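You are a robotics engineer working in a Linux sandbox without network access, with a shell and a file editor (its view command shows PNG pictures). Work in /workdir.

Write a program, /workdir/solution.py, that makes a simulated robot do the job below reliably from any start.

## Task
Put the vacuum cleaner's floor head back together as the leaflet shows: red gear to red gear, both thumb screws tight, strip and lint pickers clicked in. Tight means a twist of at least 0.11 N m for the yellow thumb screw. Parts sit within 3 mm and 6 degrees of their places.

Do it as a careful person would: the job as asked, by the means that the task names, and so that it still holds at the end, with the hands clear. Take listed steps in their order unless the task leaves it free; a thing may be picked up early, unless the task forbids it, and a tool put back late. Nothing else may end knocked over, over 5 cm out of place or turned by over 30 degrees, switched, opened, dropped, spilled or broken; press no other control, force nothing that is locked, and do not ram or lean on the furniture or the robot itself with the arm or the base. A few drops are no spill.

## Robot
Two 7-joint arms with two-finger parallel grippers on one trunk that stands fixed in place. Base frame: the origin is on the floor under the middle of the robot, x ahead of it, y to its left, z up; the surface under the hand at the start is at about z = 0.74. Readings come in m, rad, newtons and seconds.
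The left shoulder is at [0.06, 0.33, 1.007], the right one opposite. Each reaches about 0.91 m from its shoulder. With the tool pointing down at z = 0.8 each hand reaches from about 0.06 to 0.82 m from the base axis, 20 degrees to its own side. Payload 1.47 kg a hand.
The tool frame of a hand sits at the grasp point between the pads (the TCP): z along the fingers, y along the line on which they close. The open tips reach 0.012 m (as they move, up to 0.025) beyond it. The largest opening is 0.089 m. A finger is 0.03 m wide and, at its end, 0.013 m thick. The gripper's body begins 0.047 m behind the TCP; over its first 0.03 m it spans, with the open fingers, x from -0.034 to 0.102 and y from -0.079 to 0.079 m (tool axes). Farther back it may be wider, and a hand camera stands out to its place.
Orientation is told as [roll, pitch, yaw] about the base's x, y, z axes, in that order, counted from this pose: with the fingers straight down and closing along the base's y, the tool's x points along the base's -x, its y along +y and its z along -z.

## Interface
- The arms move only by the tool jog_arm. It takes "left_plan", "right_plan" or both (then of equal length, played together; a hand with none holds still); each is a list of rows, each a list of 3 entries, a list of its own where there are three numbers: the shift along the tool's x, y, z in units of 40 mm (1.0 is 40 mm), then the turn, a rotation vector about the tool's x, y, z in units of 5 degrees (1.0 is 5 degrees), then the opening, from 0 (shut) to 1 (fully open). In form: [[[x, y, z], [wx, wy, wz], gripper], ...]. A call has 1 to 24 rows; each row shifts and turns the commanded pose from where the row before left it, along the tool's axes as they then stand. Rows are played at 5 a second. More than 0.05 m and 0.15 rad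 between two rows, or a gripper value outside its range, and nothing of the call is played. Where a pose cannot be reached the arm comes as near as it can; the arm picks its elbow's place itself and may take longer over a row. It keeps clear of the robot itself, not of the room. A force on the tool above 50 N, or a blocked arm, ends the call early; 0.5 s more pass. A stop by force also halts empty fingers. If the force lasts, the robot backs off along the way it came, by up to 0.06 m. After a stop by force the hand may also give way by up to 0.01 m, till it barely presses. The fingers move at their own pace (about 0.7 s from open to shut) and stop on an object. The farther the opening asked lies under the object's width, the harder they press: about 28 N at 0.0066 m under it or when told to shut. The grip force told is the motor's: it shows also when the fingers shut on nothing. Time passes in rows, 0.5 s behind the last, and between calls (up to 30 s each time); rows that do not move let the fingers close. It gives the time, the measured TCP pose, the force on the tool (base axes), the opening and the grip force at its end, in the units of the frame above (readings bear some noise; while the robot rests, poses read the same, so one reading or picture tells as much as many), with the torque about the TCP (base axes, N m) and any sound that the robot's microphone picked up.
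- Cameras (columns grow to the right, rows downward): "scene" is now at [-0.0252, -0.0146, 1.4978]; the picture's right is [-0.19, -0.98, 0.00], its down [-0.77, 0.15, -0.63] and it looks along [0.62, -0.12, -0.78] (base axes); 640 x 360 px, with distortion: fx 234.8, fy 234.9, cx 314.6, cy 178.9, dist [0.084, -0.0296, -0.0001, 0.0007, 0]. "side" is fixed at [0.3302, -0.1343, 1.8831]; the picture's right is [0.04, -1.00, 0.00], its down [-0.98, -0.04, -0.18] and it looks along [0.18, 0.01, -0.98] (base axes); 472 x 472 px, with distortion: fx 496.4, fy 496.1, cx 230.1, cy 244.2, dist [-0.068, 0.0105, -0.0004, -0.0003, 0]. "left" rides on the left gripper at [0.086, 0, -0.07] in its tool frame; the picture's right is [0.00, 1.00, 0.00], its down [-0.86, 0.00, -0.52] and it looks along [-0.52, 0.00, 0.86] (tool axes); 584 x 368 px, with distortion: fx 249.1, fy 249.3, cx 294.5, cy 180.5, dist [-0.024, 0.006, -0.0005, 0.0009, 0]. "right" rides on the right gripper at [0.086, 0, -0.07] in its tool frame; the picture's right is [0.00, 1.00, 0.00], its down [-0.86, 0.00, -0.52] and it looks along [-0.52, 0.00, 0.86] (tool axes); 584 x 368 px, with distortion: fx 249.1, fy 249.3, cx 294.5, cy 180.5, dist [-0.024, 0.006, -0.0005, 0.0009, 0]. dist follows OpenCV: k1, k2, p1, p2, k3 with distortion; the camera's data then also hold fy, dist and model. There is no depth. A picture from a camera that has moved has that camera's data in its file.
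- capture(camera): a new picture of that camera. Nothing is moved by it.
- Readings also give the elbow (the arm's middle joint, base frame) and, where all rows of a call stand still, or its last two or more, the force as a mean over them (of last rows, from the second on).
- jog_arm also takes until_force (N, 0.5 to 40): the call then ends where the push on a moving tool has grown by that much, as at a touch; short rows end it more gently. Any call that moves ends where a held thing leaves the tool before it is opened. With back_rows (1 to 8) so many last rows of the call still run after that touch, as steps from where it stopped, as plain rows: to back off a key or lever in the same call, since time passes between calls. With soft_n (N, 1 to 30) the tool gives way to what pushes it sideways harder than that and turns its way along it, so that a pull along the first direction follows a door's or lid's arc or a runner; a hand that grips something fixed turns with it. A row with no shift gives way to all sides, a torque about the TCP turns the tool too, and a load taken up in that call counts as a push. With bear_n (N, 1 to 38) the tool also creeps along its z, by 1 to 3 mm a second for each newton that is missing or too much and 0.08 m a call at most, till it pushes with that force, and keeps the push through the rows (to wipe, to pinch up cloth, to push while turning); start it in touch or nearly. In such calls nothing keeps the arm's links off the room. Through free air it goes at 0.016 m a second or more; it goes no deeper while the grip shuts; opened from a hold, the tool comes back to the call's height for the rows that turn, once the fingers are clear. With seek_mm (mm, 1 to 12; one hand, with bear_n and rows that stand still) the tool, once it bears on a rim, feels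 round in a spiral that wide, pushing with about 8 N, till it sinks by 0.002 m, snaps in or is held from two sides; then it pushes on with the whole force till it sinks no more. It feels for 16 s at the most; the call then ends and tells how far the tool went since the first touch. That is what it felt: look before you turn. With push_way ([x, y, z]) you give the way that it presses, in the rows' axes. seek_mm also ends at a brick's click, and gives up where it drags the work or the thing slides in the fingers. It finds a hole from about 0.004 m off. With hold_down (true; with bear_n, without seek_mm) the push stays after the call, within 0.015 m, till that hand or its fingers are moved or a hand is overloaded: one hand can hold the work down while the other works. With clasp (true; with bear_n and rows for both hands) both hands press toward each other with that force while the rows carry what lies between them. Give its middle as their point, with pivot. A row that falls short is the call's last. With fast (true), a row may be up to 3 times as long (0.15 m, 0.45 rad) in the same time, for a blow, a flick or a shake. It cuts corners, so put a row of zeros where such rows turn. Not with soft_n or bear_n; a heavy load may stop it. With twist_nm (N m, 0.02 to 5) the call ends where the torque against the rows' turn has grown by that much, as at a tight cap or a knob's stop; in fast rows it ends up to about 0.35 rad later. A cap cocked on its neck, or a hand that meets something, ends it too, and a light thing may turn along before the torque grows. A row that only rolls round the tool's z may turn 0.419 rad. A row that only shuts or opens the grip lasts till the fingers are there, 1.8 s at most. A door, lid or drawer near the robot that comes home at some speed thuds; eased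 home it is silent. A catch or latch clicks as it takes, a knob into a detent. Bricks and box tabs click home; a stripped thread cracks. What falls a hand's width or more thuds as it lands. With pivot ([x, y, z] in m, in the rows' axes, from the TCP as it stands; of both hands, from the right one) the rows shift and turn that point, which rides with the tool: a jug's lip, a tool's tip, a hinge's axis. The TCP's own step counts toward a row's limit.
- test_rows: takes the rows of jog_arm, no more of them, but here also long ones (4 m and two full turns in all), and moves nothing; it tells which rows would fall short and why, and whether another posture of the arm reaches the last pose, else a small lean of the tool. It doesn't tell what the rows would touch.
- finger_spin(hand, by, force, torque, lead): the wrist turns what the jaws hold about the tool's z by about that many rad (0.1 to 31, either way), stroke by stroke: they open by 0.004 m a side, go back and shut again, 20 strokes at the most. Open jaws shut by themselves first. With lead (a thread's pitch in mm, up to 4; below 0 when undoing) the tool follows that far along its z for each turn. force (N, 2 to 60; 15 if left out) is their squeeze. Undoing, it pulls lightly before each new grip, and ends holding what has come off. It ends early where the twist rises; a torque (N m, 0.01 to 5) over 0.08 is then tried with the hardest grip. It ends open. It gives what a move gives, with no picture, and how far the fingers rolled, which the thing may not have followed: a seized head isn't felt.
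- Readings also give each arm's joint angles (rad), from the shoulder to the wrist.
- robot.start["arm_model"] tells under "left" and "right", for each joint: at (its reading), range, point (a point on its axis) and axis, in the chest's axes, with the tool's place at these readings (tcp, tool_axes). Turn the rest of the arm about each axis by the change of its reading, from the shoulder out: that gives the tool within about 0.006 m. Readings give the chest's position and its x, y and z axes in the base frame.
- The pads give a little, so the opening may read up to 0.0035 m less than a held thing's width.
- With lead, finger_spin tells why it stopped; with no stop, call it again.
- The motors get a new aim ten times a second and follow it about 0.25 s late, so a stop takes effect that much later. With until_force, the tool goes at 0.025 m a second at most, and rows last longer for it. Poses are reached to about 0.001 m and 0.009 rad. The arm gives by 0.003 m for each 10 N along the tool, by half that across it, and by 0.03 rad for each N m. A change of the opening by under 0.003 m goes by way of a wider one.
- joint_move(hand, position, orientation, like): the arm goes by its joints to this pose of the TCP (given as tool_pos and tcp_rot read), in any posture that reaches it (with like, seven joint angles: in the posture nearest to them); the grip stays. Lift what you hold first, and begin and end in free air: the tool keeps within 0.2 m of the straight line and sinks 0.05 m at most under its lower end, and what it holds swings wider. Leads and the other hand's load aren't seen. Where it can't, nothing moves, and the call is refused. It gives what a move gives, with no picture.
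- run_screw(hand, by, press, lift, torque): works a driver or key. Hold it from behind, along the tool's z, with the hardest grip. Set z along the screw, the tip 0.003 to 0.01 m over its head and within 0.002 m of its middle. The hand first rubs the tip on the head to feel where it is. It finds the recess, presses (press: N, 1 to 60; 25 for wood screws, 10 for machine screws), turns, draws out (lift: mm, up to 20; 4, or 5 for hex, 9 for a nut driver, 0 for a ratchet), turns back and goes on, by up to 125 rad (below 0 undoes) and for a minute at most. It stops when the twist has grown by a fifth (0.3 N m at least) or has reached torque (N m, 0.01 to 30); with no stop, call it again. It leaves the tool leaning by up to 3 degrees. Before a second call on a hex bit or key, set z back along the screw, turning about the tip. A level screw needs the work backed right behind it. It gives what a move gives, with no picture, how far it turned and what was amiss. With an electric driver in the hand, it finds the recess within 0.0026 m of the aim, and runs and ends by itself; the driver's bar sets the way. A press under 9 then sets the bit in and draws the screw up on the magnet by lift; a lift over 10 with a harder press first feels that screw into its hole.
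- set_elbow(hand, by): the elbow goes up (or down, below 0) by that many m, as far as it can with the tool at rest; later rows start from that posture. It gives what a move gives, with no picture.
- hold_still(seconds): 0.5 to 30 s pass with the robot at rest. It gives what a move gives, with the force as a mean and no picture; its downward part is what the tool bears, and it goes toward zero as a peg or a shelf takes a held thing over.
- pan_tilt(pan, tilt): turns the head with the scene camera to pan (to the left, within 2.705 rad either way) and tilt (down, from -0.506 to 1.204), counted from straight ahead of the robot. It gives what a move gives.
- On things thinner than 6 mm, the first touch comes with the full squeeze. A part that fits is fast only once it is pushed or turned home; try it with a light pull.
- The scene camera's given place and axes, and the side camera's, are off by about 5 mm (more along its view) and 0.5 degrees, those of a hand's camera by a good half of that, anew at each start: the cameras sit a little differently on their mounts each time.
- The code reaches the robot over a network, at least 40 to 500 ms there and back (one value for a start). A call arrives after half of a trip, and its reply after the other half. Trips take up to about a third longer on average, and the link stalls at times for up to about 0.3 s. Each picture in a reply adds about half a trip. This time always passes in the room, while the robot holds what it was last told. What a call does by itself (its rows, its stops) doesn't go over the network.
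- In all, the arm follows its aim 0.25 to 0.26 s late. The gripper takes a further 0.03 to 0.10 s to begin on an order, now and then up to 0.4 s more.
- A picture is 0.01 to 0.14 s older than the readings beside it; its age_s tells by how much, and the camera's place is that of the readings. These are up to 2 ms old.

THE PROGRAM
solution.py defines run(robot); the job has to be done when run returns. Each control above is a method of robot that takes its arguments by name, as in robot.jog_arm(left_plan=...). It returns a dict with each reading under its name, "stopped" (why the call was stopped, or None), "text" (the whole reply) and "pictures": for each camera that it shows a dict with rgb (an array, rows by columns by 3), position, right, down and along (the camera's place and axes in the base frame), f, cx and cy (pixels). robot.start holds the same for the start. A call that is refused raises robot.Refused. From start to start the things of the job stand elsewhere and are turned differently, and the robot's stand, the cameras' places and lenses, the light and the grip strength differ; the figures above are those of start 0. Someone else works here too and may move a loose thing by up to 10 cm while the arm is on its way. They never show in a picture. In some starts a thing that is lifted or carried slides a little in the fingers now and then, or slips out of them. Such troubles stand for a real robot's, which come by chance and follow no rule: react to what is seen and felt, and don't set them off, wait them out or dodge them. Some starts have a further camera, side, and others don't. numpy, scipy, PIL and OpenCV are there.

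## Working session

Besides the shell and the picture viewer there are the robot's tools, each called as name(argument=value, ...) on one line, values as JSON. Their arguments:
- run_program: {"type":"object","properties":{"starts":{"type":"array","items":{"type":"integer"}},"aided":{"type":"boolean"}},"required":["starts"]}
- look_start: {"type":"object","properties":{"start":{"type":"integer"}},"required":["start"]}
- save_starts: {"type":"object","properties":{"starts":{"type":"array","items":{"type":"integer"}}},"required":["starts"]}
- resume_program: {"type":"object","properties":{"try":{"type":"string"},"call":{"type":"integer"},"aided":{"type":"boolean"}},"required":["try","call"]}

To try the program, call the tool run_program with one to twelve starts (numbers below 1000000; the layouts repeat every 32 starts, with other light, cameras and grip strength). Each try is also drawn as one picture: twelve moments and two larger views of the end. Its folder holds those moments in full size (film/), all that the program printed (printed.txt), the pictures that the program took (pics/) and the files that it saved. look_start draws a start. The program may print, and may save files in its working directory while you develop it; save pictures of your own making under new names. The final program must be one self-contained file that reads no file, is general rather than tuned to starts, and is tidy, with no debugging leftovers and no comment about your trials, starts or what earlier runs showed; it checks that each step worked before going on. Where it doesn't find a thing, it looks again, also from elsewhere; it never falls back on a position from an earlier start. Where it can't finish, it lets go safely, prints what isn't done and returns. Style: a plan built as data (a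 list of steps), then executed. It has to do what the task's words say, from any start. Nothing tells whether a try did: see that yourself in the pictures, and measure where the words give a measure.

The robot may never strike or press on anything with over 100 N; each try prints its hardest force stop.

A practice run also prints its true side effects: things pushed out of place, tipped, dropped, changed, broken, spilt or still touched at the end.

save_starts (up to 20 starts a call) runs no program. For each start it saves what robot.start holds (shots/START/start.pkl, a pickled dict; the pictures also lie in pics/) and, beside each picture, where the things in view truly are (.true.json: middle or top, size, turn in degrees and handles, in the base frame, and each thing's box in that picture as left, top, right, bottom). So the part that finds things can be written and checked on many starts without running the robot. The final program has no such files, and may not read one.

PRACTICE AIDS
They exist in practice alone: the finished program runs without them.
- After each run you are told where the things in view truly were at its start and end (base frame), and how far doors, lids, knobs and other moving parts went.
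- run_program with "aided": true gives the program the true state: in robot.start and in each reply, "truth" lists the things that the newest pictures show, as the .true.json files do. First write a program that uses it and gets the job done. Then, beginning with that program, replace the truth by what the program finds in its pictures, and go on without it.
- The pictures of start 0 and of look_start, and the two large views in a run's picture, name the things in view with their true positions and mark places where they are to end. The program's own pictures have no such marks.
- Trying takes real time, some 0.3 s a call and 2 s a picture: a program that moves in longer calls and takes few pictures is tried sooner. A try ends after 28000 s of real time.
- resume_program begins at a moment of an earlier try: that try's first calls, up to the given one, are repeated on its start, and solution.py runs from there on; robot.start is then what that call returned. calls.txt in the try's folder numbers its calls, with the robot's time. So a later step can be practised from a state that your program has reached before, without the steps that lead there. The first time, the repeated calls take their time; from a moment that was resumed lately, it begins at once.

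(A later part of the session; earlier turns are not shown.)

```bash
cd /workdir; cat src/a_geom.py src/b_view.py src/c_parts.py
```

```text
"""Puts the vacuum cleaner's floor head together, in the order of its leaflet."""
import functools
import itertools
from collections import namedtuple

import cv2
import numpy as np
from scipy.ndimage import grey_dilation
from scipy.optimize import least_squares
from scipy.spatial.transform import Rotation

MM = 1e-3
UP = np.array([0.0, 0.0, 1.0])


# ------------------------------------------------------------------ poses (4 x 4 matrices)

def pose(position=(0, 0, 0), turn=(0, 0, 0)):
    """A pose from a position (m) and a rotation vector (rad)."""
    out = np.eye(4)
    out[:3, :3] = Rotation.from_rotvec(turn).as_matrix()
    out[:3, 3] = position
    return out


def shift(x=0.0, y=0.0, z=0.0):
    """A shift in millimetres."""
    return pose(np.array([x, y, z], float) * MM)


def turn(x=0.0, y=0.0, z=0.0):
    """A turn given as a rotation vector in degrees."""
    return pose(turn=np.radians([x, y, z]))


def inverse(T):
    return np.linalg.inv(T)


def apply(T, points):
    return points @ T[:3, :3].T + T[:3, 3]


def turn_of(T):
    return Rotation.from_matrix(T[:3, :3]).as_rotvec()


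def yaw_of(T):
    return np.degrees(np.arctan2(T[1, 0], T[0, 0]))


def wrap(degrees, period=360.0):
    return (degrees + period / 2) % period - period / 2


def gap(A, B):
    """Distance (mm) and angle (degrees) between two poses."""
    return (np.linalg.norm(A[:3, 3] - B[:3, 3]) / MM,
            np.degrees(np.linalg.norm(turn_of(inverse(A) @ B))))


def agree(A, B, millimetres, degrees):
    distance, angle = gap(A, B)
    return distance < millimetres and angle < degrees


# ------------------------------------------------------------------ shapes

Solid = namedtuple('Solid', 'low high axis edges filled')


def box(x, y, z, edges=True):
    """A box between the given bounds (mm); without edges it only hides and obstructs."""
    bounds = np.sort(np.array([x, y, z], float), axis=1) * MM
    return Solid(bounds[:, 0], bounds[:, 1], None, edges, True)


def rod(axis, centre, radius, span, edges=True, filled=True):
    """A cylinder along a frame axis; centre holds the other two coordinates (mm)."""
    bounds = [(c - radius, c + radius) for c in centre]
    bounds.insert(axis, span)
    return box(*bounds, edges)._replace(axis=axis, filled=filled)


def ring(axis, centre, radius, level):
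    """The rim of a round hole."""
    return rod(axis, centre, radius, (level, level), filled=False)


def tray(x, y, z, wall):
    """Four walls round the opening |x| by |y|."""
    return [box((x[0] - wall, x[1] + wall), (y[0] - wall, y[0]), z),
            box((x[0] - wall, x[1] + wall), (y[1], y[1] + wall), z),
            box((x[0] - wall, x[0]), y, z), box((x[1], x[1] + wall), y, z)]


def fork(x, y, half, slot, z, seat):
    """An upright with a notch in its top."""
    return [box(x, (y - half, y + half), (z[0], seat)),
            box(x, (y - half, y - slot), (seat, z[1])), box(x, (y + slot, y + half), (seat, z[1]))]


def crosses(points, eye, middle, half, axis=None):
    """Which of the lines from the points to the eye pass through a box, or a cylinder within it."""
    start, way = ((points - middle) / half).T.copy(), ((eye - points) / half).T.copy() + 1e-12
    t1, t2 = (-1 - start) / way, (1 - start) / way
    enter, leave = np.minimum(t1, t2).max(axis=0), np.maximum(t1, t2).min(axis=0)
    if axis is not None:
        s, w = np.delete(start, axis, axis=0), np.delete(way, axis, axis=0)
        a, b = (w * w).sum(axis=0), (s * w).sum(axis=0)
        root = np.sqrt(np.maximum(b * b - a * ((s * s).sum(axis=0) - 1), 0))
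        enter, leave = np.maximum(enter, (-b - root) / a), np.minimum(leave, (-b + root) / a)
    return (leave > np.maximum(enter, 0)) & (enter < 1)


class Shape:
    """A union of boxes and cylinders with points sampled along its edges."""

    def __init__(self, solids, pitch=2.0):
        self.solids = solids
        self.pitch = pitch * MM
        self.middle = np.array([(s.low + s.high) / 2 for s in solids])
        self.half = np.array([(s.high - s.low) / 2 for s in solids])
        self.low = (self.middle - self.half).min(axis=0)
        self.high = (self.middle + self.half).max(axis=0)
        self.index, self.unit, self.tangent = self._sample_edges()
        self.points = self.middle[self.index] + self.unit * self.half[self.index]

    def _spread(self, length):
        count = max(1, int(round(length / self.pitch)))
        return (np.arange(count) + 0.5) / count * 2 - 1

    def _sample_edges(self):
        rows = [np.zeros((0, 7))]
        for i, solid in enumerate(self.solids):
            if not solid.edges:
                continue
            for axis in range(3) if solid.axis is None else [solid.axis]:
                a, b = (axis + 1) % 3, (axis + 2) % 3
                for side_a, side_b in itertools.product((-1, 1), repeat=2):
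                    if solid.axis is None:
                        along = self._spread(2 * self.half[i, axis])
                        unit = np.zeros((len(along), 3))
                        unit[:, axis], unit[:, a], unit[:, b] = along, side_a, side_b
                        tangent, first, second = (np.eye(3)[[k] * len(along)] for k in (axis, a, b))
                    elif solid.filled or side_a > 0:
                        angle = (self._spread(np.pi * self.half[i, a]) + side_b) * np.pi / 2
                        first = np.zeros((len(angle), 3))
                        first[:, a], first[:, b] = np.cos(angle), np.sin(angle)
                        second = np.eye(3)[[axis] * len(angle)]
                        unit, tangent = first + side_a * second, np.cross(second, first)
                    else:
                        continue
                    points = self.middle[i] + unit * self.half[i]
                    q = [self.holds(points + 2e-5 * (m * first + n * second))
                         for m, n in ((1, 1), (1, -1), (-1, -1), (-1, 1))]
                    sharp = (np.sum(q, axis=0) % 2 == 1) | (not solid.filled)
                    rows.append(np.c_[np.full(len(unit), i), unit, tangent][sharp])
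        rows = np.vstack(rows)
        return rows[:, 0].astype(int), rows[:, 1:4], rows[:, 4:]

    def holds(self, points, margin=0.0):
        """Which of the points lie within the shape grown by the margin."""
        inside = np.zeros(len(points), bool)
        for solid, middle, half in zip(self.solids, self.middle, self.half):
            if solid.filled:
                unit = (points - middle) / np.maximum(half + margin, 1e-9)
                within = (np.abs(unit) <= 1).all(axis=1)
                if solid.axis is not None:
                    within &= (np.delete(unit, solid.axis, axis=1) ** 2).sum(axis=1) <= 1
                inside |= within
        return inside

    def hides(self, points, eye, margin=-3e-5):
        """Which of the points the shape, grown by the margin, hides from the eye."""
        hidden = np.zeros(len(points), bool)
        rest = np.flatnonzero(crosses(points, eye, (self.low + self.high) / 2, (self.high - self.low) / 2 + margin))
        for solid, middle, half in zip(self.solids, self.middle, self.half):
            if solid.filled and len(rest):
                met = crosses(points[rest], eye, middle, half + margin, solid.axis)
                hidden[rest[met]] = True
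                rest = rest[~met]
        return hidden

    def samples(self, eye):
        """Solid numbers, unit coordinates and tangents of edges and of outlines of cylinders."""
        index, unit, tangent = [self.index], [self.unit], [self.tangent]
        for i, solid in enumerate(self.solids):
            if solid.axis is None or not (solid.edges and solid.filled):
                continue
            axis = np.eye(3)[solid.axis]
            toward = (eye - self.middle[i]) * (1 - axis)
            ratio = self.half[i, solid.axis - 1] / max(np.linalg.norm(toward), 1e-9)
            if ratio < 0.9:
                toward /= np.linalg.norm(toward)
                along = self._spread(2 * self.half[i, solid.axis])[:, None] * axis
                for side in (-1, 1):
                    unit.append(along + ratio * toward
                                + side * np.sqrt(1 - ratio ** 2) * np.cross(axis, toward))
                    index.append(np.full(len(along), i))
                    tangent.append(np.tile(axis, (len(along), 1)))
        return np.concatenate(index), np.vstack(unit), np.vstack(tangent)

    def edges(self, eye):
        """Points and tangents of the edges that show from the eye."""
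        index, unit, tangent = self.samples(eye)
        points = self.middle[index] + unit * self.half[index]
        seen = ~self.hides(points, eye)
        return points[seen], tangent[seen]


# ------------------------------------------------------------------ the hand

FULL_OPENING = 89.0
TOOL_DOWN = turn(y=180)
CAMERA = shift(86.35, 0, -70.05) @ turn(y=-31.22) @ turn(z=90)


def tip_reach(opening):
    """How far (mm) the finger tips stand beyond the TCP at this opening (mm)."""
    return float(np.sqrt(55.0 ** 2 - (opening / 2 - 9.0) ** 2) - 30.0)


@functools.lru_cache(maxsize=None)
def hand_shape(opening):
    """Fingers, their links, the gripper's body, its camera and the wrist, in the tool frame."""
    tip, inner = tip_reach(opening), opening / 2
    solids = [box((-36, 36), (-50, 50), (-260, -47)), box((36, 104), (-26, 26), (-130, -47))]
    for side in (-1, 1):
        solids += [box((-15, 15), (side * inner, side * (inner + 13)), (tip - 40, tip)),
                   box((-18, 18), (side * inner, side * (inner + 35)), (-70, tip - 36))]
    return Shape(solids, 4.0)


@functools.lru_cache(maxsize=None)
def hand_in_view(opening):
    """The part of the hand that its own camera sees."""
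    solids = hand_shape(opening).solids
    return Shape([solid._replace(edges=False) for solid in solids[:1] + solids[2:]])


# ------------------------------------------------------------------ pictures

TONES = np.array([[0.25, 0.5, 0.25], [1, 0, -1], [-0.5, 1, -0.5]], np.float32)   # bright, warm, green
COLOURS = {   # bounds of the three tones, as logarithms of their ratios to the table's wood
    'wood': ((-9, 9), (-0.12, 0.2), (-0.04, 0.04)),
    'blue': ((-9, 9), (-9, -0.44), (-0.15, 0.1)),
    'grey': ((-0.65, 9), (-0.42, -0.18), (-0.09, -0.016)),
    'mint': ((-0.65, 9), (-0.42, -0.15), (-0.016, 0.06)),
    'white': ((-0.5, 9), (-0.26, -0.09), (-0.06, 0.0)),
    'dark': ((-9, -0.5), (-0.5, -0.05), (-0.12, 0.08)),
    'ink': ((-9, -0.6), (-9, 9), (-9, 9)),
    'blank': ((-0.55, 9), (-9, 9), (-9, 9)),
    'red': ((-9, 9), (0.1, 9), (-9, -0.15)),
    'yellow': ((-9, 9), (0.3, 9), (0.08, 9))}
COLOUR_BLUR = np.array([0.2, 0.06, 0.015], np.float32)


class Lens:
    """What is learnt about one camera: how it sits on its mount and how it renders the wood."""

    def __init__(self):
        self.mount = np.eye(4)
        self.wood = np.zeros(3, np.float32)

    def learn_wood(self, views, table):
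        grid = np.mgrid[0.4:0.8:0.01, -0.6:0.4:0.01, table:table + 1].reshape(3, -1).T
        tones = np.vstack([view.read(view.tones, view.project(grid[view.clear(grid)])) for view in views])
        self.wood = np.percentile(tones, 70, axis=0)
        for _ in range(5):
            self.wood = np.median(tones[np.abs(tones - self.wood)[:, 1] < 0.12], axis=0)


class View:
    """A picture from a hand's camera, with the camera's model."""

    def __init__(self, picture, lens, tool, opening):
        self.rgb = np.asarray(picture['rgb'])
        self.focal = np.array([picture['f'], picture.get('fy', picture['f'])], float)
        self.centre = np.array([picture['cx'], picture['cy']], float)
        self.dist = np.array(picture.get('dist', np.zeros(5)), float)
        self.lens, self.tool, self.hand = lens, tool, hand_in_view(min(round(opening), FULL_OPENING))
        light = cv2.GaussianBlur(self.rgb.astype(np.float32), (0, 0), 0.6) + 12.0
        self.levels, self.tones = light @ TONES.T, np.log(light) @ TONES.T
        self.tones[..., 0] -= np.percentile(self.tones[::4, ::4, 0], 75)
        self.shares, self.past_hand = {}, None

    @property
    def camera(self):
        return self.tool @ CAMERA @ self.lens.mount

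    def share(self, colour):
        """An image that is 1 where the picture has this colour and 0 where it has not."""
        if colour not in self.shares:
            low, high = np.array(COLOURS[colour], np.float32).T + self.lens.wood
            within = np.minimum(self.tones - low, high - self.tones) / COLOUR_BLUR
            self.shares[colour] = np.clip(within.min(axis=2) + 0.5, 0, 1).astype(np.float32)
        return self.shares[colour]

    def pixels(self, points):
        """Pixels of points given in the camera's frame."""
        depth = np.maximum(points[..., 2], 1e-3)
        x, y = np.clip(points[..., 0] / depth, -2, 2), np.clip(points[..., 1] / depth, -2, 2)
        k1, k2, p1, p2, k3 = self.dist
        r = x * x + y * y
        bounded = np.minimum(r, 2.5)
        radial = 1 + bounded * (k1 + bounded * (k2 + bounded * k3))
        return np.stack([x * radial + 2 * p1 * x * y + p2 * (r + 2 * x * x),
                         y * radial + 2 * p2 * x * y + p1 * (r + 2 * y * y)], -1) * self.focal + self.centre

    def project(self, points):
        return self.pixels(apply(inverse(self.camera), points))

    def on_plane(self, pixels, height):
        """Where the rays through these pixels meet the level plane at this height."""
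        matrix = np.array([[self.focal[0], 0, self.centre[0]], [0, self.focal[1], self.centre[1]], [0, 0, 1]])
        flat = cv2.undistortPoints(np.asarray(pixels, float).reshape(-1, 1, 2), matrix, self.dist)[:, 0]
        camera = self.camera
        rays = np.c_[flat, np.ones(len(flat))] @ camera[:3, :3].T
        return camera[:3, 3] + rays * ((height - camera[2, 3]) / np.minimum(rays[:, 2:], -1e-3))

    def within(self, pixels, border=3):
        rows, columns = self.rgb.shape[:2]
        return ((pixels >= border) & (pixels < (columns - 1 - border, rows - 1 - border))).all(axis=-1)

    def clear(self, points, others=()):
        """Which points are in the picture and hidden by neither the hand nor the other things."""
        eye = self.camera[:3, 3]
        free = self.within(self.project(points))
        for shape, where in [(self.hand, self.tool), *others]:
            back = inverse(where)
            free[free] = ~shape.hides(apply(back, points[free]), apply(back, eye), 0.8 * MM)
        return free

    def open_to(self, height, others=()):
        """An image, a quarter as wide, that is 1 where nothing hides the plane at this height."""
        if others or self.past_hand is None:
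            rows, columns = self.rgb.shape[:2]
            coarse = np.mgrid[0:rows:4, 0:columns:4][::-1].transpose(1, 2, 0)
            clear = self.clear(self.on_plane(coarse, height), others).reshape(coarse.shape[:2])
            clear = cv2.erode(clear.astype(np.float32), np.ones((3, 3)))
            if others:
                return clear
            self.past_hand = clear
        return self.past_hand

    def read(self, image, pixels):
        """The image's values at these pixels, between pixels too."""
        flat = pixels.reshape(-1, 2).astype(np.float32)
        padded = np.resize(flat, (len(flat) // 512 + 1, 512, 2)) if len(flat) else np.zeros((1, 1, 2), np.float32)
        values = cv2.remap(image, padded, None, cv2.INTER_CUBIC, borderMode=cv2.BORDER_REPLICATE)
        return values.reshape((-1,) + image.shape[2:])[:len(flat)].reshape(pixels.shape[:-1] + image.shape[2:])

    def edges(self, shape, where, others=()):
        """Visible edge points of a shape (in its own frame), their pixels and their normals."""
        points, tangents = shape.edges(apply(inverse(where), self.camera[:3, 3]))
        free = self.clear(apply(where, points), others)
        points, tangents = points[free], tangents[free]
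        pixels = self.project(apply(where, points))
        along = self.project(apply(where, points + 1e-4 * tangents)) - pixels
        along /= np.maximum(np.linalg.norm(along, axis=1, keepdims=True), 1e-9)
        return points, pixels, np.c_[-along[:, 1], along[:, 0]]

    def steps(self, pixels, normals, reach):
        """Offsets along the normals and the strength of each step in tone or hue that lies there."""
        offsets = np.arange(-np.ceil(reach) - 1.5, np.ceil(reach) + 1.6, 0.5)
        line = pixels[:, None] + offsets[:, None] * normals[:, None]
        along = np.c_[normals[:, 1], -normals[:, 0]][:, None]
        profile = sum(self.read(self.levels, line + k * along) for k in (-1, 0, 1)) / 3
        slope = np.linalg.norm((profile[:, 2:] - profile[:, :-2]) * (1.0, 1.5, 1.5), axis=2)
        before, middle, after = slope[:, :-2], slope[:, 1:-1], slope[:, 2:]
        bend = np.minimum(before - 2 * middle + after, -1e-9)
        return (offsets[2:-2] + np.clip(0.25 * (before - after) / bend, -0.25, 0.25),
                middle * (middle >= before) * (middle > after) / profile[:, 2:-2, 0])

    def nearest_steps(self, pixels, normals, reach):
        """Offset and strength of the best step along each normal."""
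        offsets, strength = self.steps(pixels, normals, reach)
        best = np.arange(len(pixels)), (np.sqrt(strength) * np.exp(-(offsets / reach) ** 2)).argmax(axis=1)
        return offsets[best], strength[best]


# ------------------------------------------------------------------ the things (mm, own frames)

SIDES = (-1, 1)
SOCKET, FORKS, BOSS, POCKET = (117.0, -36.5), (55.0, 41.45), (111.0, 41.45), (21.4, 41.45)
RIM, FLOOR, DECK, CHANNEL = 34.0, 4.5, 10.0, 2.4


def wheel_forks(x, y, z, seat):
    return [solid for s in SIDES for solid in fork((x + s * 8.7, x + s * 13.6), y, 7.9, 3.65, z, seat)]


def housing_shape():
    solids = [box((-135, 135), (-70.1, 70.1), (0, FLOOR)), *tray((-131.75, 131.75), (-66.85, 66.85), (FLOOR, RIM), 3.25),
              box((-131.75, 89.8), (-2.45, 0.45), (FLOOR, RIM)), rod(0, (-10, 21), 10, (94, 104)),
              box((92, 126), (5, 26), (FLOOR, 28), False), rod(1, (0, 18), 16, (70.1, 130)),
              box((-133, 133), (-74, -70.1), (4, 20), False)]
    for s in SIDES:
        x, y = s * SOCKET[0], SOCKET[1]
        solids += tray((x - 7.4, x + 7.4), (y - 12.4, y + 12.4), (FLOOR, 15.7), 2.95)
        solids += [rod(2, (s * BOSS[0], BOSS[1]), 8.1, (FLOOR, RIM)), ring(2, (s * BOSS[0], BOSS[1]), 3.0, RIM)]
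        solids += wheel_forks(s * FORKS[0], FORKS[1], (FLOOR, RIM), 27.2)
    return Shape(solids, 3.0)


def plate_shape():
    z = (7.2, DECK)
    solids = [box((-135, 135), y, z) for y in ((-70.3, -58.4), (-14.6, 19.6), (63.35, 70.3))]
    solids += [box(x, (-58.4, -14.6), z) for x in ((-135, -105.3), (107.3, 135))]
    solids += [box(x, (19.6, 63.35), z) for x in ((-135, -65), (-45.1, 45.1), (65, 135))]
    solids += tray((-100.6, 100.6), (CHANNEL - 2.7, CHANNEL + 2.7), (DECK, 17.7), 3.0)
    for s in SIDES:
        x, y = s * POCKET[0], POCKET[1]
        solids += tray((x - 17.7, x + 17.7), (y - 6.75, y + 6.75), (DECK, 13), 1.4)
        solids += [ring(2, (s * BOSS[0], BOSS[1]), 3.7, DECK), box((s * 135, s * 138.4), (-24, 24), (0, DECK))]
        solids += [box((s * 86, s * 116), (t * 70.3, t * 73.2), (0, 8.5)) for t in SIDES]
    return Shape(solids, 3.0)


def stand_shape():
    solids = [box((-139.5, 139.5), (-44.5, 44.5), (0, 5))]
    for s in SIDES:
        solids += fork((s * 111, s * 119), 22.2, 9, 4.6, (5, 33), 26)
        solids += [box((s * 62, s * 78), (-29.6 + t * 2.6, -29.6 + t * 5.6), (5, 11.5), False) for t in SIDES]
    return Shape(solids, 3.0)


def holder_shape():
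    solids = [box((-69.5, 69.5), (-51.6, 51.6), (0, 4.7))]
    for s in SIDES:
        solids += [rod(2, (s * 35, -33.7), 7.9, (4.7, 21)), ring(2, (s * 35, -33.7), 3.3, 21)]
        solids += wheel_forks(s * 35, 24, (4.7, 31), 25)
    return Shape(solids, 2.5)


def leaflet_shape():
    drawn = [((-201, 201), (10, 186)), ((-201, 0), (10, 98)), ((0, 100), (98, 186)), ((100, 201), (98, 186)),
             ((-201, -100), (98, 186)), ((56, 148), (14, 63)), ((66, 138), (17, 32))]
    return Shape([box((-211, 211), (2.5, 300), (-0.2, 0)), box((-210, 210), (3, 299), (-3, -0.2), False),
                  box((-210, 210), (90, 299), (-170, -3), False),
                  *(box(x, y, (0.1, 0.1))._replace(filled=False) for x, y in drawn)], 8.0)


Kind = namedtuple('Kind', 'name count shape paint alike rests')
HALF_TURN = (np.eye(4), turn(z=180))
ROLLED = tuple(turn(x=angle) for angle in range(0, 360, 10))
UPRIGHT = np.eye(4)


def patch(x, y, z):
    """All points (m) with these coordinates (mm)."""
    return np.array(list(itertools.product(x, y, z)), float) * MM


HOUSING = Kind('housing', 1, housing_shape(),
               [('blue', patch((-120, -60, 0, 60), (-60, -30, 20, 60), [14])), ('dark', patch([0], (90, 115), [18]))],
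               [UPRIGHT], [UPRIGHT])
STAND = Kind('roller stand', 1, stand_shape(),
             [('mint', patch((-130, -60, 0, 60, 130), (-40, -10), [4]))], [UPRIGHT], [UPRIGHT])
HOLDER = Kind('wheel holder', 1, holder_shape(),
              [('mint', patch((-60, 0, 60), (-42, 0, 42), [4]))], [UPRIGHT], [UPRIGHT])
LEAFLET = Kind('leaflet', 1, leaflet_shape(),
               [('ink', np.vstack([patch((75, 100, 125), [25], [0]), patch([101], [74], [0]),
                                   np.array([(-135, 54, 0), (-110, 45, 0), (-85, 36, 0), (-86, 85, 0)]) * MM])),
                ('blank', np.vstack([patch((-172, -30, 42, 162), (25, 65), [0]), patch((75, 125), [76], [0]),
                                     np.array([(-140, 22, 0), (-110, 14, 0), (-58, 85, 0)]) * MM]))],
               [UPRIGHT], [turn(x=62)])
BLOCK = Kind('bearing block', 2, Shape(fork((-6.9, 6.9), 0, 11.85, 4.65, (0.3, 29.7), 19.9), 1.0),
             [('white', np.vstack([patch((-3, 3), (-8.2, 8.2), (0.3, 29.7)), patch((-6.9, 6.9), (-8, 0, 8), (4, 14)),
                                  patch([0], (-11.85, 11.85), (5, 15, 25))]))], HALF_TURN, [UPRIGHT])
ROLLER = Kind('brush roller', 1,
              Shape([rod(0, (0, 0), 14.7, (-103.9, 92.5)), rod(0, (0, 0), 14.8, (94, 103.9)),
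                     rod(0, (0, 0), 4.8, (-108.9, 108.9)), rod(0, (0, 0), 3.9, (-121.8, -108.9)),
                     rod(0, (0, 0), 3.0, (108.9, 121.8))], 2.0),
              [('dark', patch(range(-90, 80, 20), [0], [0])), ('red', patch([99], (-10, 0, 10), (0, 10)))],
              ROLLED, [UPRIGHT])
WHEEL = Kind('wheel', 2,
             Shape([rod(0, (0, 0), 19.9, (-5.3, 5.3)), rod(0, (0, 0), 10.9, (-7.05, 7.05)),
                    rod(0, (0, 0), 2.9, (-13.2, 13.2))], 1.5),
             [('grey', patch([0], (-12, 0, 12), [15]))], [a @ b for a in HALF_TURN for b in ROLLED], [UPRIGHT])
PLATE = Kind('sole plate', 1, plate_shape(),
             [('grey', patch((-122, -85, 85, 122), (-64, 16, 62), [9]))], [UPRIGHT], [UPRIGHT])
SCREW = Kind('thumb screw', 2, Shape([rod(2, (0, 0), 11.3, (15, 24)), rod(2, (0, 0), 2.8, (0, 15))], 1.0),
             [('yellow', patch((-5, 5), (-5, 5), [21]))], [turn(z=angle) for angle in range(0, 360, 20)], [UPRIGHT])
STRIP = Kind('rubber strip', 1, Shape([box((-99.8, 99.8), (-1.95, 1.95), (0, 17.6))], 2.0),
             [('dark', patch(range(-90, 91, 20), [0], [13]))], HALF_TURN, [UPRIGHT])
PICKER = Kind('lint picker', 2,
              Shape([box((-16.8, 16.8), (-5.9, 5.9), (0.3, 10.5)), box((-16.4, 16.4), (-5.6, 5.6), (10.5, 13.4))], 1.0),
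              [('red', patch((-11, 0, 11), [0], (5, 9)))], HALF_TURN, [UPRIGHT])

NESTS = {   # places on the stands that are made for a kind of part
    ROLLER.name: (STAND, [shift(0, 22.2, 30) @ half for half in HALF_TURN]),
    STRIP.name: (STAND, [shift(0, -29.6, 5)]),
    WHEEL.name: (HOLDER, [shift(s * 35, 24, 28) for s in SIDES]),
    SCREW.name: (HOLDER, [shift(s * 35, -33.7, 6) for s in SIDES])}
```

```bash
cd /workdir; cat src/d_arm.py src/e_fit.py
```

```text
# ------------------------------------------------------------------ moving an arm

class Trouble(Exception):
    """A step went otherwise than planned."""


class Stuck(Exception):
    """There is no use in trying again."""


WRIST_BEHIND, WRIST_ASIDE, ARM_LENGTH = 0.247, 0.076, 0.640
GIVE = np.array([0.15, 0.15, 0.3]) * MM   # how far the arm yields to a newton, along the tool's axes


def tool_pose(position, yaw=0.0, pitch=0.0, roll=0.0):
    """A tool pose; with no pitch and roll the fingers point down."""
    return pose(position) @ turn(z=yaw) @ turn(x=roll, y=pitch) @ TOOL_DOWN


def yaw_and_lean(T):
    """Splits a tool's orientation into its yaw and a lean about a level axis (degrees)."""
    x, y, z, w = Rotation.from_matrix((T @ TOOL_DOWN)[:3, :3]).as_quat()
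    yaw = wrap(np.degrees(2 * np.arctan2(z, w)))
    return yaw, np.degrees(turn_of(turn(z=-yaw) @ T @ TOOL_DOWN))[:2]


def moved(T, by):
    """The pose shifted in the base frame (m)."""
    return pose(by) @ T


def raised(T, millimetres):
    return moved(T, UP * millimetres * MM)


def backed(T, millimetres):
    """The tool pose drawn back along its fingers."""
    return T @ shift(z=-millimetres)


class Arm:
    """One arm with its gripper and camera."""

    def __init__(self, robot, side):
        self.robot, self.side = robot, side
        self.reply = robot.start
        self.shoulder = (np.array(robot.start['chest position']) + np.array(robot.start['chest axes']).T
                         @ robot.start['arm_model'][side]['point'][0])
        self.aim, self.doubt = self.pose, 1.0
        self.lens = Lens()
        self.asked = min(self.opening, FULL_OPENING)
        self.load = None
        self.heard = ''
        self.shunned = []   # poses that proved out of reach or obstructed

    # -- readings

    def reading(self, name):
        return self.reply[f'{self.side}_{name}']

    @property
    def pose(self):
        return (pose(self.reading('tool_pos'), Rotation.from_euler('xyz', self.reading('tcp_rot')).as_rotvec())
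                @ TOOL_DOWN)

    @property
    def opening(self):
        return self.reading('grip_width') / MM

    @property
    def joints(self):
        return np.degrees(self.reading('joint angles'))

    @property
    def force(self):
        return np.array(self.reply.get(f'{self.side}_mean force', self.reading('force')))

    def call(self, name, **arguments):
        self.reply = getattr(self.robot, name)(**arguments)
        self.heard += ' '.join(line for line in self.reply['text'].splitlines() if line.startswith('heard'))
        return self.reply

    def resync(self):
        """After a call that ended by itself, the aim is known only from the readings."""
        here = self.pose
        self.aim, self.doubt = here @ pose(-GIVE * (self.force @ here[:3, :3])), 1.0

    def look(self):
        """A picture from the hand's camera at rest."""
        self.play([self.aim] * 2)
        picture = self.robot.capture(camera=self.side)['pictures'][self.side]
        return View(picture, self.lens, self.pose, self.opening + (3 if self.load else 0))

    # -- reach

    def overreach(self, T):
        """By how much (m) the wrist would be too far from the shoulder."""
        flange = T[:3, 3] - WRIST_BEHIND * T[:3, 2] - self.shoulder
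        axial = flange @ T[:3, 2]
        return np.hypot(axial, np.linalg.norm(flange - axial * T[:3, 2]) - WRIST_ASIDE) - ARM_LENGTH

    def drawn_in(self, T):
        """The pose, drawn level toward the shoulder as far as the reach demands."""
        inward = (self.shoulder - T[:3, 3]) * (1, 1, 0)
        for _ in range(4):
            T = moved(T, inward / np.linalg.norm(inward) * max(self.overreach(T), 0))
        return T

    def wrist_spins(self, goal):
        """The two changes of yaw that lead to the goal, each with its bother, the lesser first."""
        change = wrap(yaw_and_lean(goal)[0] - yaw_and_lean(self.aim)[0])
        here, there = (np.degrees(np.arctan2(*(T[:3, 3] - self.shoulder)[1::-1])) for T in (self.aim, goal))
        model = self.robot.start['arm_model'][self.side]
        sense = np.sign(np.dot(model['axis'][6], model['tool_axes'][2]))
        low, high = np.degrees(model['range'][6])
        joint = self.joints[6] - (low + high) / 2

        def bother(spin):
            spare = (high - low) / 2 - abs(joint - sense * (spin - there + here))
            return abs(spin) + 15 * max(25 - spare, 0)

        return sorted((bother(spin), spin) for spin in (change, change - np.copysign(360, change)))

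    # -- rows

    @staticmethod
    def line(start, goal, step=40.0, spin=None):
        """Poses along the straight way, about step (mm) apart; spin is the change of yaw."""
        (yaw, lean), (last_yaw, last_lean) = yaw_and_lean(start), yaw_and_lean(goal)
        spin = wrap(last_yaw - yaw) if spin is None else spin
        count = int(np.ceil(max(gap(start, goal)[0] / step,
                                np.hypot(spin, np.linalg.norm(last_lean - lean)) / 8.0) - 1e-6))
        return [tool_pose(start[:3, 3] + t * (goal[:3, 3] - start[:3, 3]), yaw + t * spin,
                          *(lean + t * (last_lean - lean))[::-1]) for t in np.arange(1, count + 1) / count]

    def _rows(self, aims):
        steps = [inverse(a) @ b for a, b in zip([self.aim] + aims, aims)]
        return [[(s[:3, 3] / 0.04).tolist(), (np.degrees(turn_of(s)) / 5).tolist(), self.asked / FULL_OPENING]
                for s in steps]

    def play(self, aims, **options):
        """Plays the aims as rows. Returns why it was stopped, or None."""
        for first in range(0, len(aims), 24):
            chunk = aims[first:first + 24]
            moving = gap(self.aim, chunk[-1])[0] > 1.0
            reply = self.call('jog_arm', **{f'{self.side}_plan': self._rows(chunk)}, **options)
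            self.aim = chunk[-1]
            distance, angle = gap(self.aim, self.pose)
            if reply['stopped'] or 'bear_n' in options or 'soft_n' in options or distance > 8 or angle > 2:
                self.resync()
            elif moving:
                self._learn_aim(distance)
            if reply['stopped']:
                return reply['stopped']
        return None

    def _learn_aim(self, distance):
        if (distance < 2.5 or self.doubt > 0.3) and np.linalg.norm(self.force) < 2.5:
            gain = self.doubt / (self.doubt + 0.5)
            error = inverse(self.aim) @ self.pose
            self.aim = self.aim @ pose(gain * error[:3, 3], gain * turn_of(error))
            self.doubt = self.doubt * (1 - gain) + 0.01

    def move(self, goal, step=40.0, **options):
        """Goes straight to the goal. Returns why it was stopped, or None."""
        return self.play(self.line(self.aim, goal, step), **options)

    def can_follow(self, aims):
        aims = aims[::-1][::(len(aims) - 1) // 24 + 1][::-1]
        try:
            return 'would fall short' not in self.robot.test_rows(**{f'{self.side}_plan': self._rows(aims)})['text']
        except self.robot.Refused:
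            return False

    def route(self, goal, height, spin, back):
        """A way to the goal over the height that crosses no farther out than x = back.

        It is three lists of aims: the rise, the way across and the descent.
        """
        up, over = (self.drawn_in(moved(T, UP * max(height - T[2, 3], 0))) for T in (self.aim, goal))
        first, second = (moved(T, (min(back - T[0, 3], 0), 0, 0)) for T in (up, over))
        across = self.line(up, first) + self.line(first, second, 38.0, spin) + self.line(second, over)
        return self.line(self.aim, up), [self.drawn_in(T) for T in across], self.line(over, goal, 25.0)

    def raise_elbow(self):
        """Left to itself, the upper arm would wind up till a joint is at its end."""
        if abs(self.joints[2]) > 20:
            self.call('set_elbow', hand=self.side, by=0.3)
            self.resync()

    def swing(self, goal, joints):
        """Goes by the joints to a goal in free air, in the posture nearest to these angles (degrees)."""
        try:
            self.call('joint_move', hand=self.side, position=goal[:3, 3].tolist(), like=np.radians(joints).tolist(),
                      orientation=Rotation.from_matrix((goal @ TOOL_DOWN)[:3, :3]).as_euler('xyz').tolist())
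        except self.robot.Refused as refusal:
            raise Trouble(f'the {self.side} arm cannot unwind: {refusal}')
        self.resync()

    def settle(self, goal, within=0.3, tries=3):
        """Corrects the tool's place until its reading is level with the goal within so many mm."""
        self.move(goal, 10.0)
        for _ in range(tries):
            error = goal[:3, 3] - self.pose[:3, 3]
            if np.linalg.norm(error[:2]) < within * MM and abs(error[2]) < 2 * within * MM + 0.3 * MM:
                break
            self.play([moved(self.aim, 0.7 * error)])
            note('      settle', _f(error * 1e3), _f((goal[:3, 3] - self.pose[:3, 3]) * 1e3))  #dev

    def bear(self, force, seconds=1.0, **options):
        """Pushes straight down with this force (N)."""
        self.play([self.aim] * round(5 * seconds), bear_n=force, push_way=(-self.aim[2, :3]).tolist(), **options)

    def ease(self):
        """Stops pushing."""
        self.move(self.pose)

    def grip(self, opening):
        """Sets the fingers to this opening (mm) and waits for them."""
        self.asked = float(np.clip(opening, 0, FULL_OPENING))
        self.play([self.aim])
        return self.opening


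def viewpoint(target, distance, yaw=0.0, slant=31.2):
    """The tool pose whose camera looks at the target from this far, slanting from the vertical."""
    camera = tool_pose((0, 0, 0), yaw, 31.2 - slant) @ CAMERA
    camera[:3, 3] = target - distance * camera[:3, 2]
    return camera @ inverse(CAMERA)


# ------------------------------------------------------------------ fitting shapes to pictures

Fit = namedtuple('Fit', 'pose score')
FINE = (2.5, 1.8, 1.4, 1.2)
ON_TABLE = (8, 8, 0, 0, 0, 5)
LOCK_REACH = 24


def nudge(x):
    """The pose of six numbers: millimetres and degrees."""
    return shift(*x[:3]) @ turn(*x[3:6])


def solve_edges(sightings, spread, reaches, start=0.0):
    """Finds the numbers x that lay the edges of sightings(x) on the steps in the pictures.

    sightings(x) lists (view, shape, pose, other things); spread is how far each number may be
    from zero. Returns x and the share of the edges that the pictures bear out.
    """
    spread = np.array(spread, float)
    free, x, score = np.flatnonzero(spread), np.zeros(len(spread)) + start, 0.0
    for reach in reaches:
        found = []
        for view, shape, where, others in sightings(x):
            points, pixels, normals = view.edges(shape, where, others)
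            offset, strength = view.nearest_steps(pixels, normals, reach)
            found.append((points, pixels + offset[:, None] * normals, normals, strength))
        strength = np.concatenate([f[3] for f in found])
        if len(strength) < 12:
            return x, 0.0

        def misfit(numbers):
            return np.concatenate([((view.project(apply(where, points)) - steps) * normals).sum(axis=1)
                                   for (view, _, where, _), (points, steps, normals, _)
                                   in zip(sightings(numbers), found)])

        base = misfit(x)
        slopes = np.array([(misfit(x + 0.01 * np.eye(len(x))[k]) - base) / 0.01 for k in free]).T
        trust, hold = np.clip((strength - 0.015) / 0.08, 0, 1), 1.0 / spread[free] ** 2
        change = np.zeros(len(free))
        for _ in range(8):
            weight = trust / (1 + ((base + slopes @ change) / max(0.3, reach / 5)) ** 2)
            change = np.linalg.solve(slopes.T @ (slopes * weight[:, None]) + np.diag(hold),
                                     -slopes.T @ (weight * base) - hold * x[free])
        x[free] += change
        score = float(np.mean(np.clip((strength - 0.02) / 0.1, 0, 1) * np.exp(-((base + slopes @ change) / 0.9) ** 2)))
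    sightings(x)
    return x, score


def lock_on(views, shape, placed, spread, others):
    """Searches a grid within the spread for the x at which placed(x) suits the pictures best."""
    free = np.argsort(spread)[-3:]
    free = free[np.array(spread)[free] > 0]
    slopes, support = [], []
    for view in views:
        points, pixels, normals = view.edges(shape, placed(np.zeros(6)), others)
        points, pixels, normals = (a[::len(points) * len(views) // 450 + 1] for a in (points, pixels, normals))
        slopes.append(np.array([((view.project(apply(placed(0.01 * np.eye(6)[k]), points)) - pixels)
                                 * normals).sum(axis=1) / 0.01 for k in free]).T)
        strength = np.clip((view.steps(pixels, normals, LOCK_REACH)[1] - 0.02) / 0.1, 0, 1)
        support.append(grey_dilation(strength, structure=[[-0.6, -0.25, -0.05, 0, -0.05, -0.25, -0.6]]))
    slopes, support = np.vstack(slopes), np.pad(np.vstack(support), ((0, 0), (1, 1)))
    x, reach = np.zeros(6), np.array(spread, float)[free]
    if len(slopes) >= 12:
        counts = np.clip(reach * np.percentile(np.abs(slopes), 90, axis=0) / 1.2, 1, 11).astype(int)
        grid = np.array(list(itertools.product(*(np.linspace(-1, 1, 2 * n + 1) for n in counts))))
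        offsets = (grid * reach @ slopes.T).astype(np.float32)
        columns = np.clip(2 * offsets + support.shape[1] / 2, 0, support.shape[1] - 1).astype(np.int16)
        merit = support[np.arange(len(slopes)), columns].mean(axis=1) - 0.01 * (grid ** 2).sum(axis=1)
        x[free] = grid[merit.argmax()] * reach
    return x


def fit(views, shape, guess, spread=ON_TABLE, others=(), frame=None):
    """Refines a thing's pose; the spread counts in the frame (level, at the thing, if not given)."""
    frame = pose(guess[:3, 3]) if frame is None else frame
    inner = inverse(frame) @ guess

    def placed(x):
        return frame @ nudge(x) @ inner

    start = lock_on(views, shape, placed, spread, others)
    x, score = solve_edges(lambda n: [(view, shape, placed(n), others) for view in views], spread, FINE, start)
    return Fit(placed(x), score)


def fit_mount(views, shape, guess, spread):
    """Learns how the views' camera sits on its mount from one thing; spread is that of its pose."""
    lens = views[0].lens
    lens.mount = np.eye(4)
    spread = np.array(tuple(spread) + (3, 3, 3, 0.5, 0.5, 0.5))
    seen = []
    for view in views:
        rough = fit([view], shape, guess, (10, 10, 0, 0, 0, 3)).pose
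        single = fit([view], shape, rough, (4, 4, 5, 1, 1, 1))
        points = view.edges(shape, single.pose)[0][::10]
        if single.score > 0.5:
            seen.append((view, points, view.project(apply(single.pose, points))))

    def sightings(x):
        lens.mount = nudge(x[6:])
        return [(view, shape, guess @ nudge(x[:6]), ()) for view in views]

    def misfit(shares):
        where = sightings(shares * spread)[0][2]
        return np.concatenate([(view.project(apply(where, points)) - pixels).ravel()
                               for view, points, pixels in seen] + [shares])

    start = least_squares(misfit, np.zeros(12), loss='soft_l1').x * spread
    x, score = solve_edges(sightings, spread, FINE, start)
    return Fit(guess @ nudge(x[:6]), score)
```

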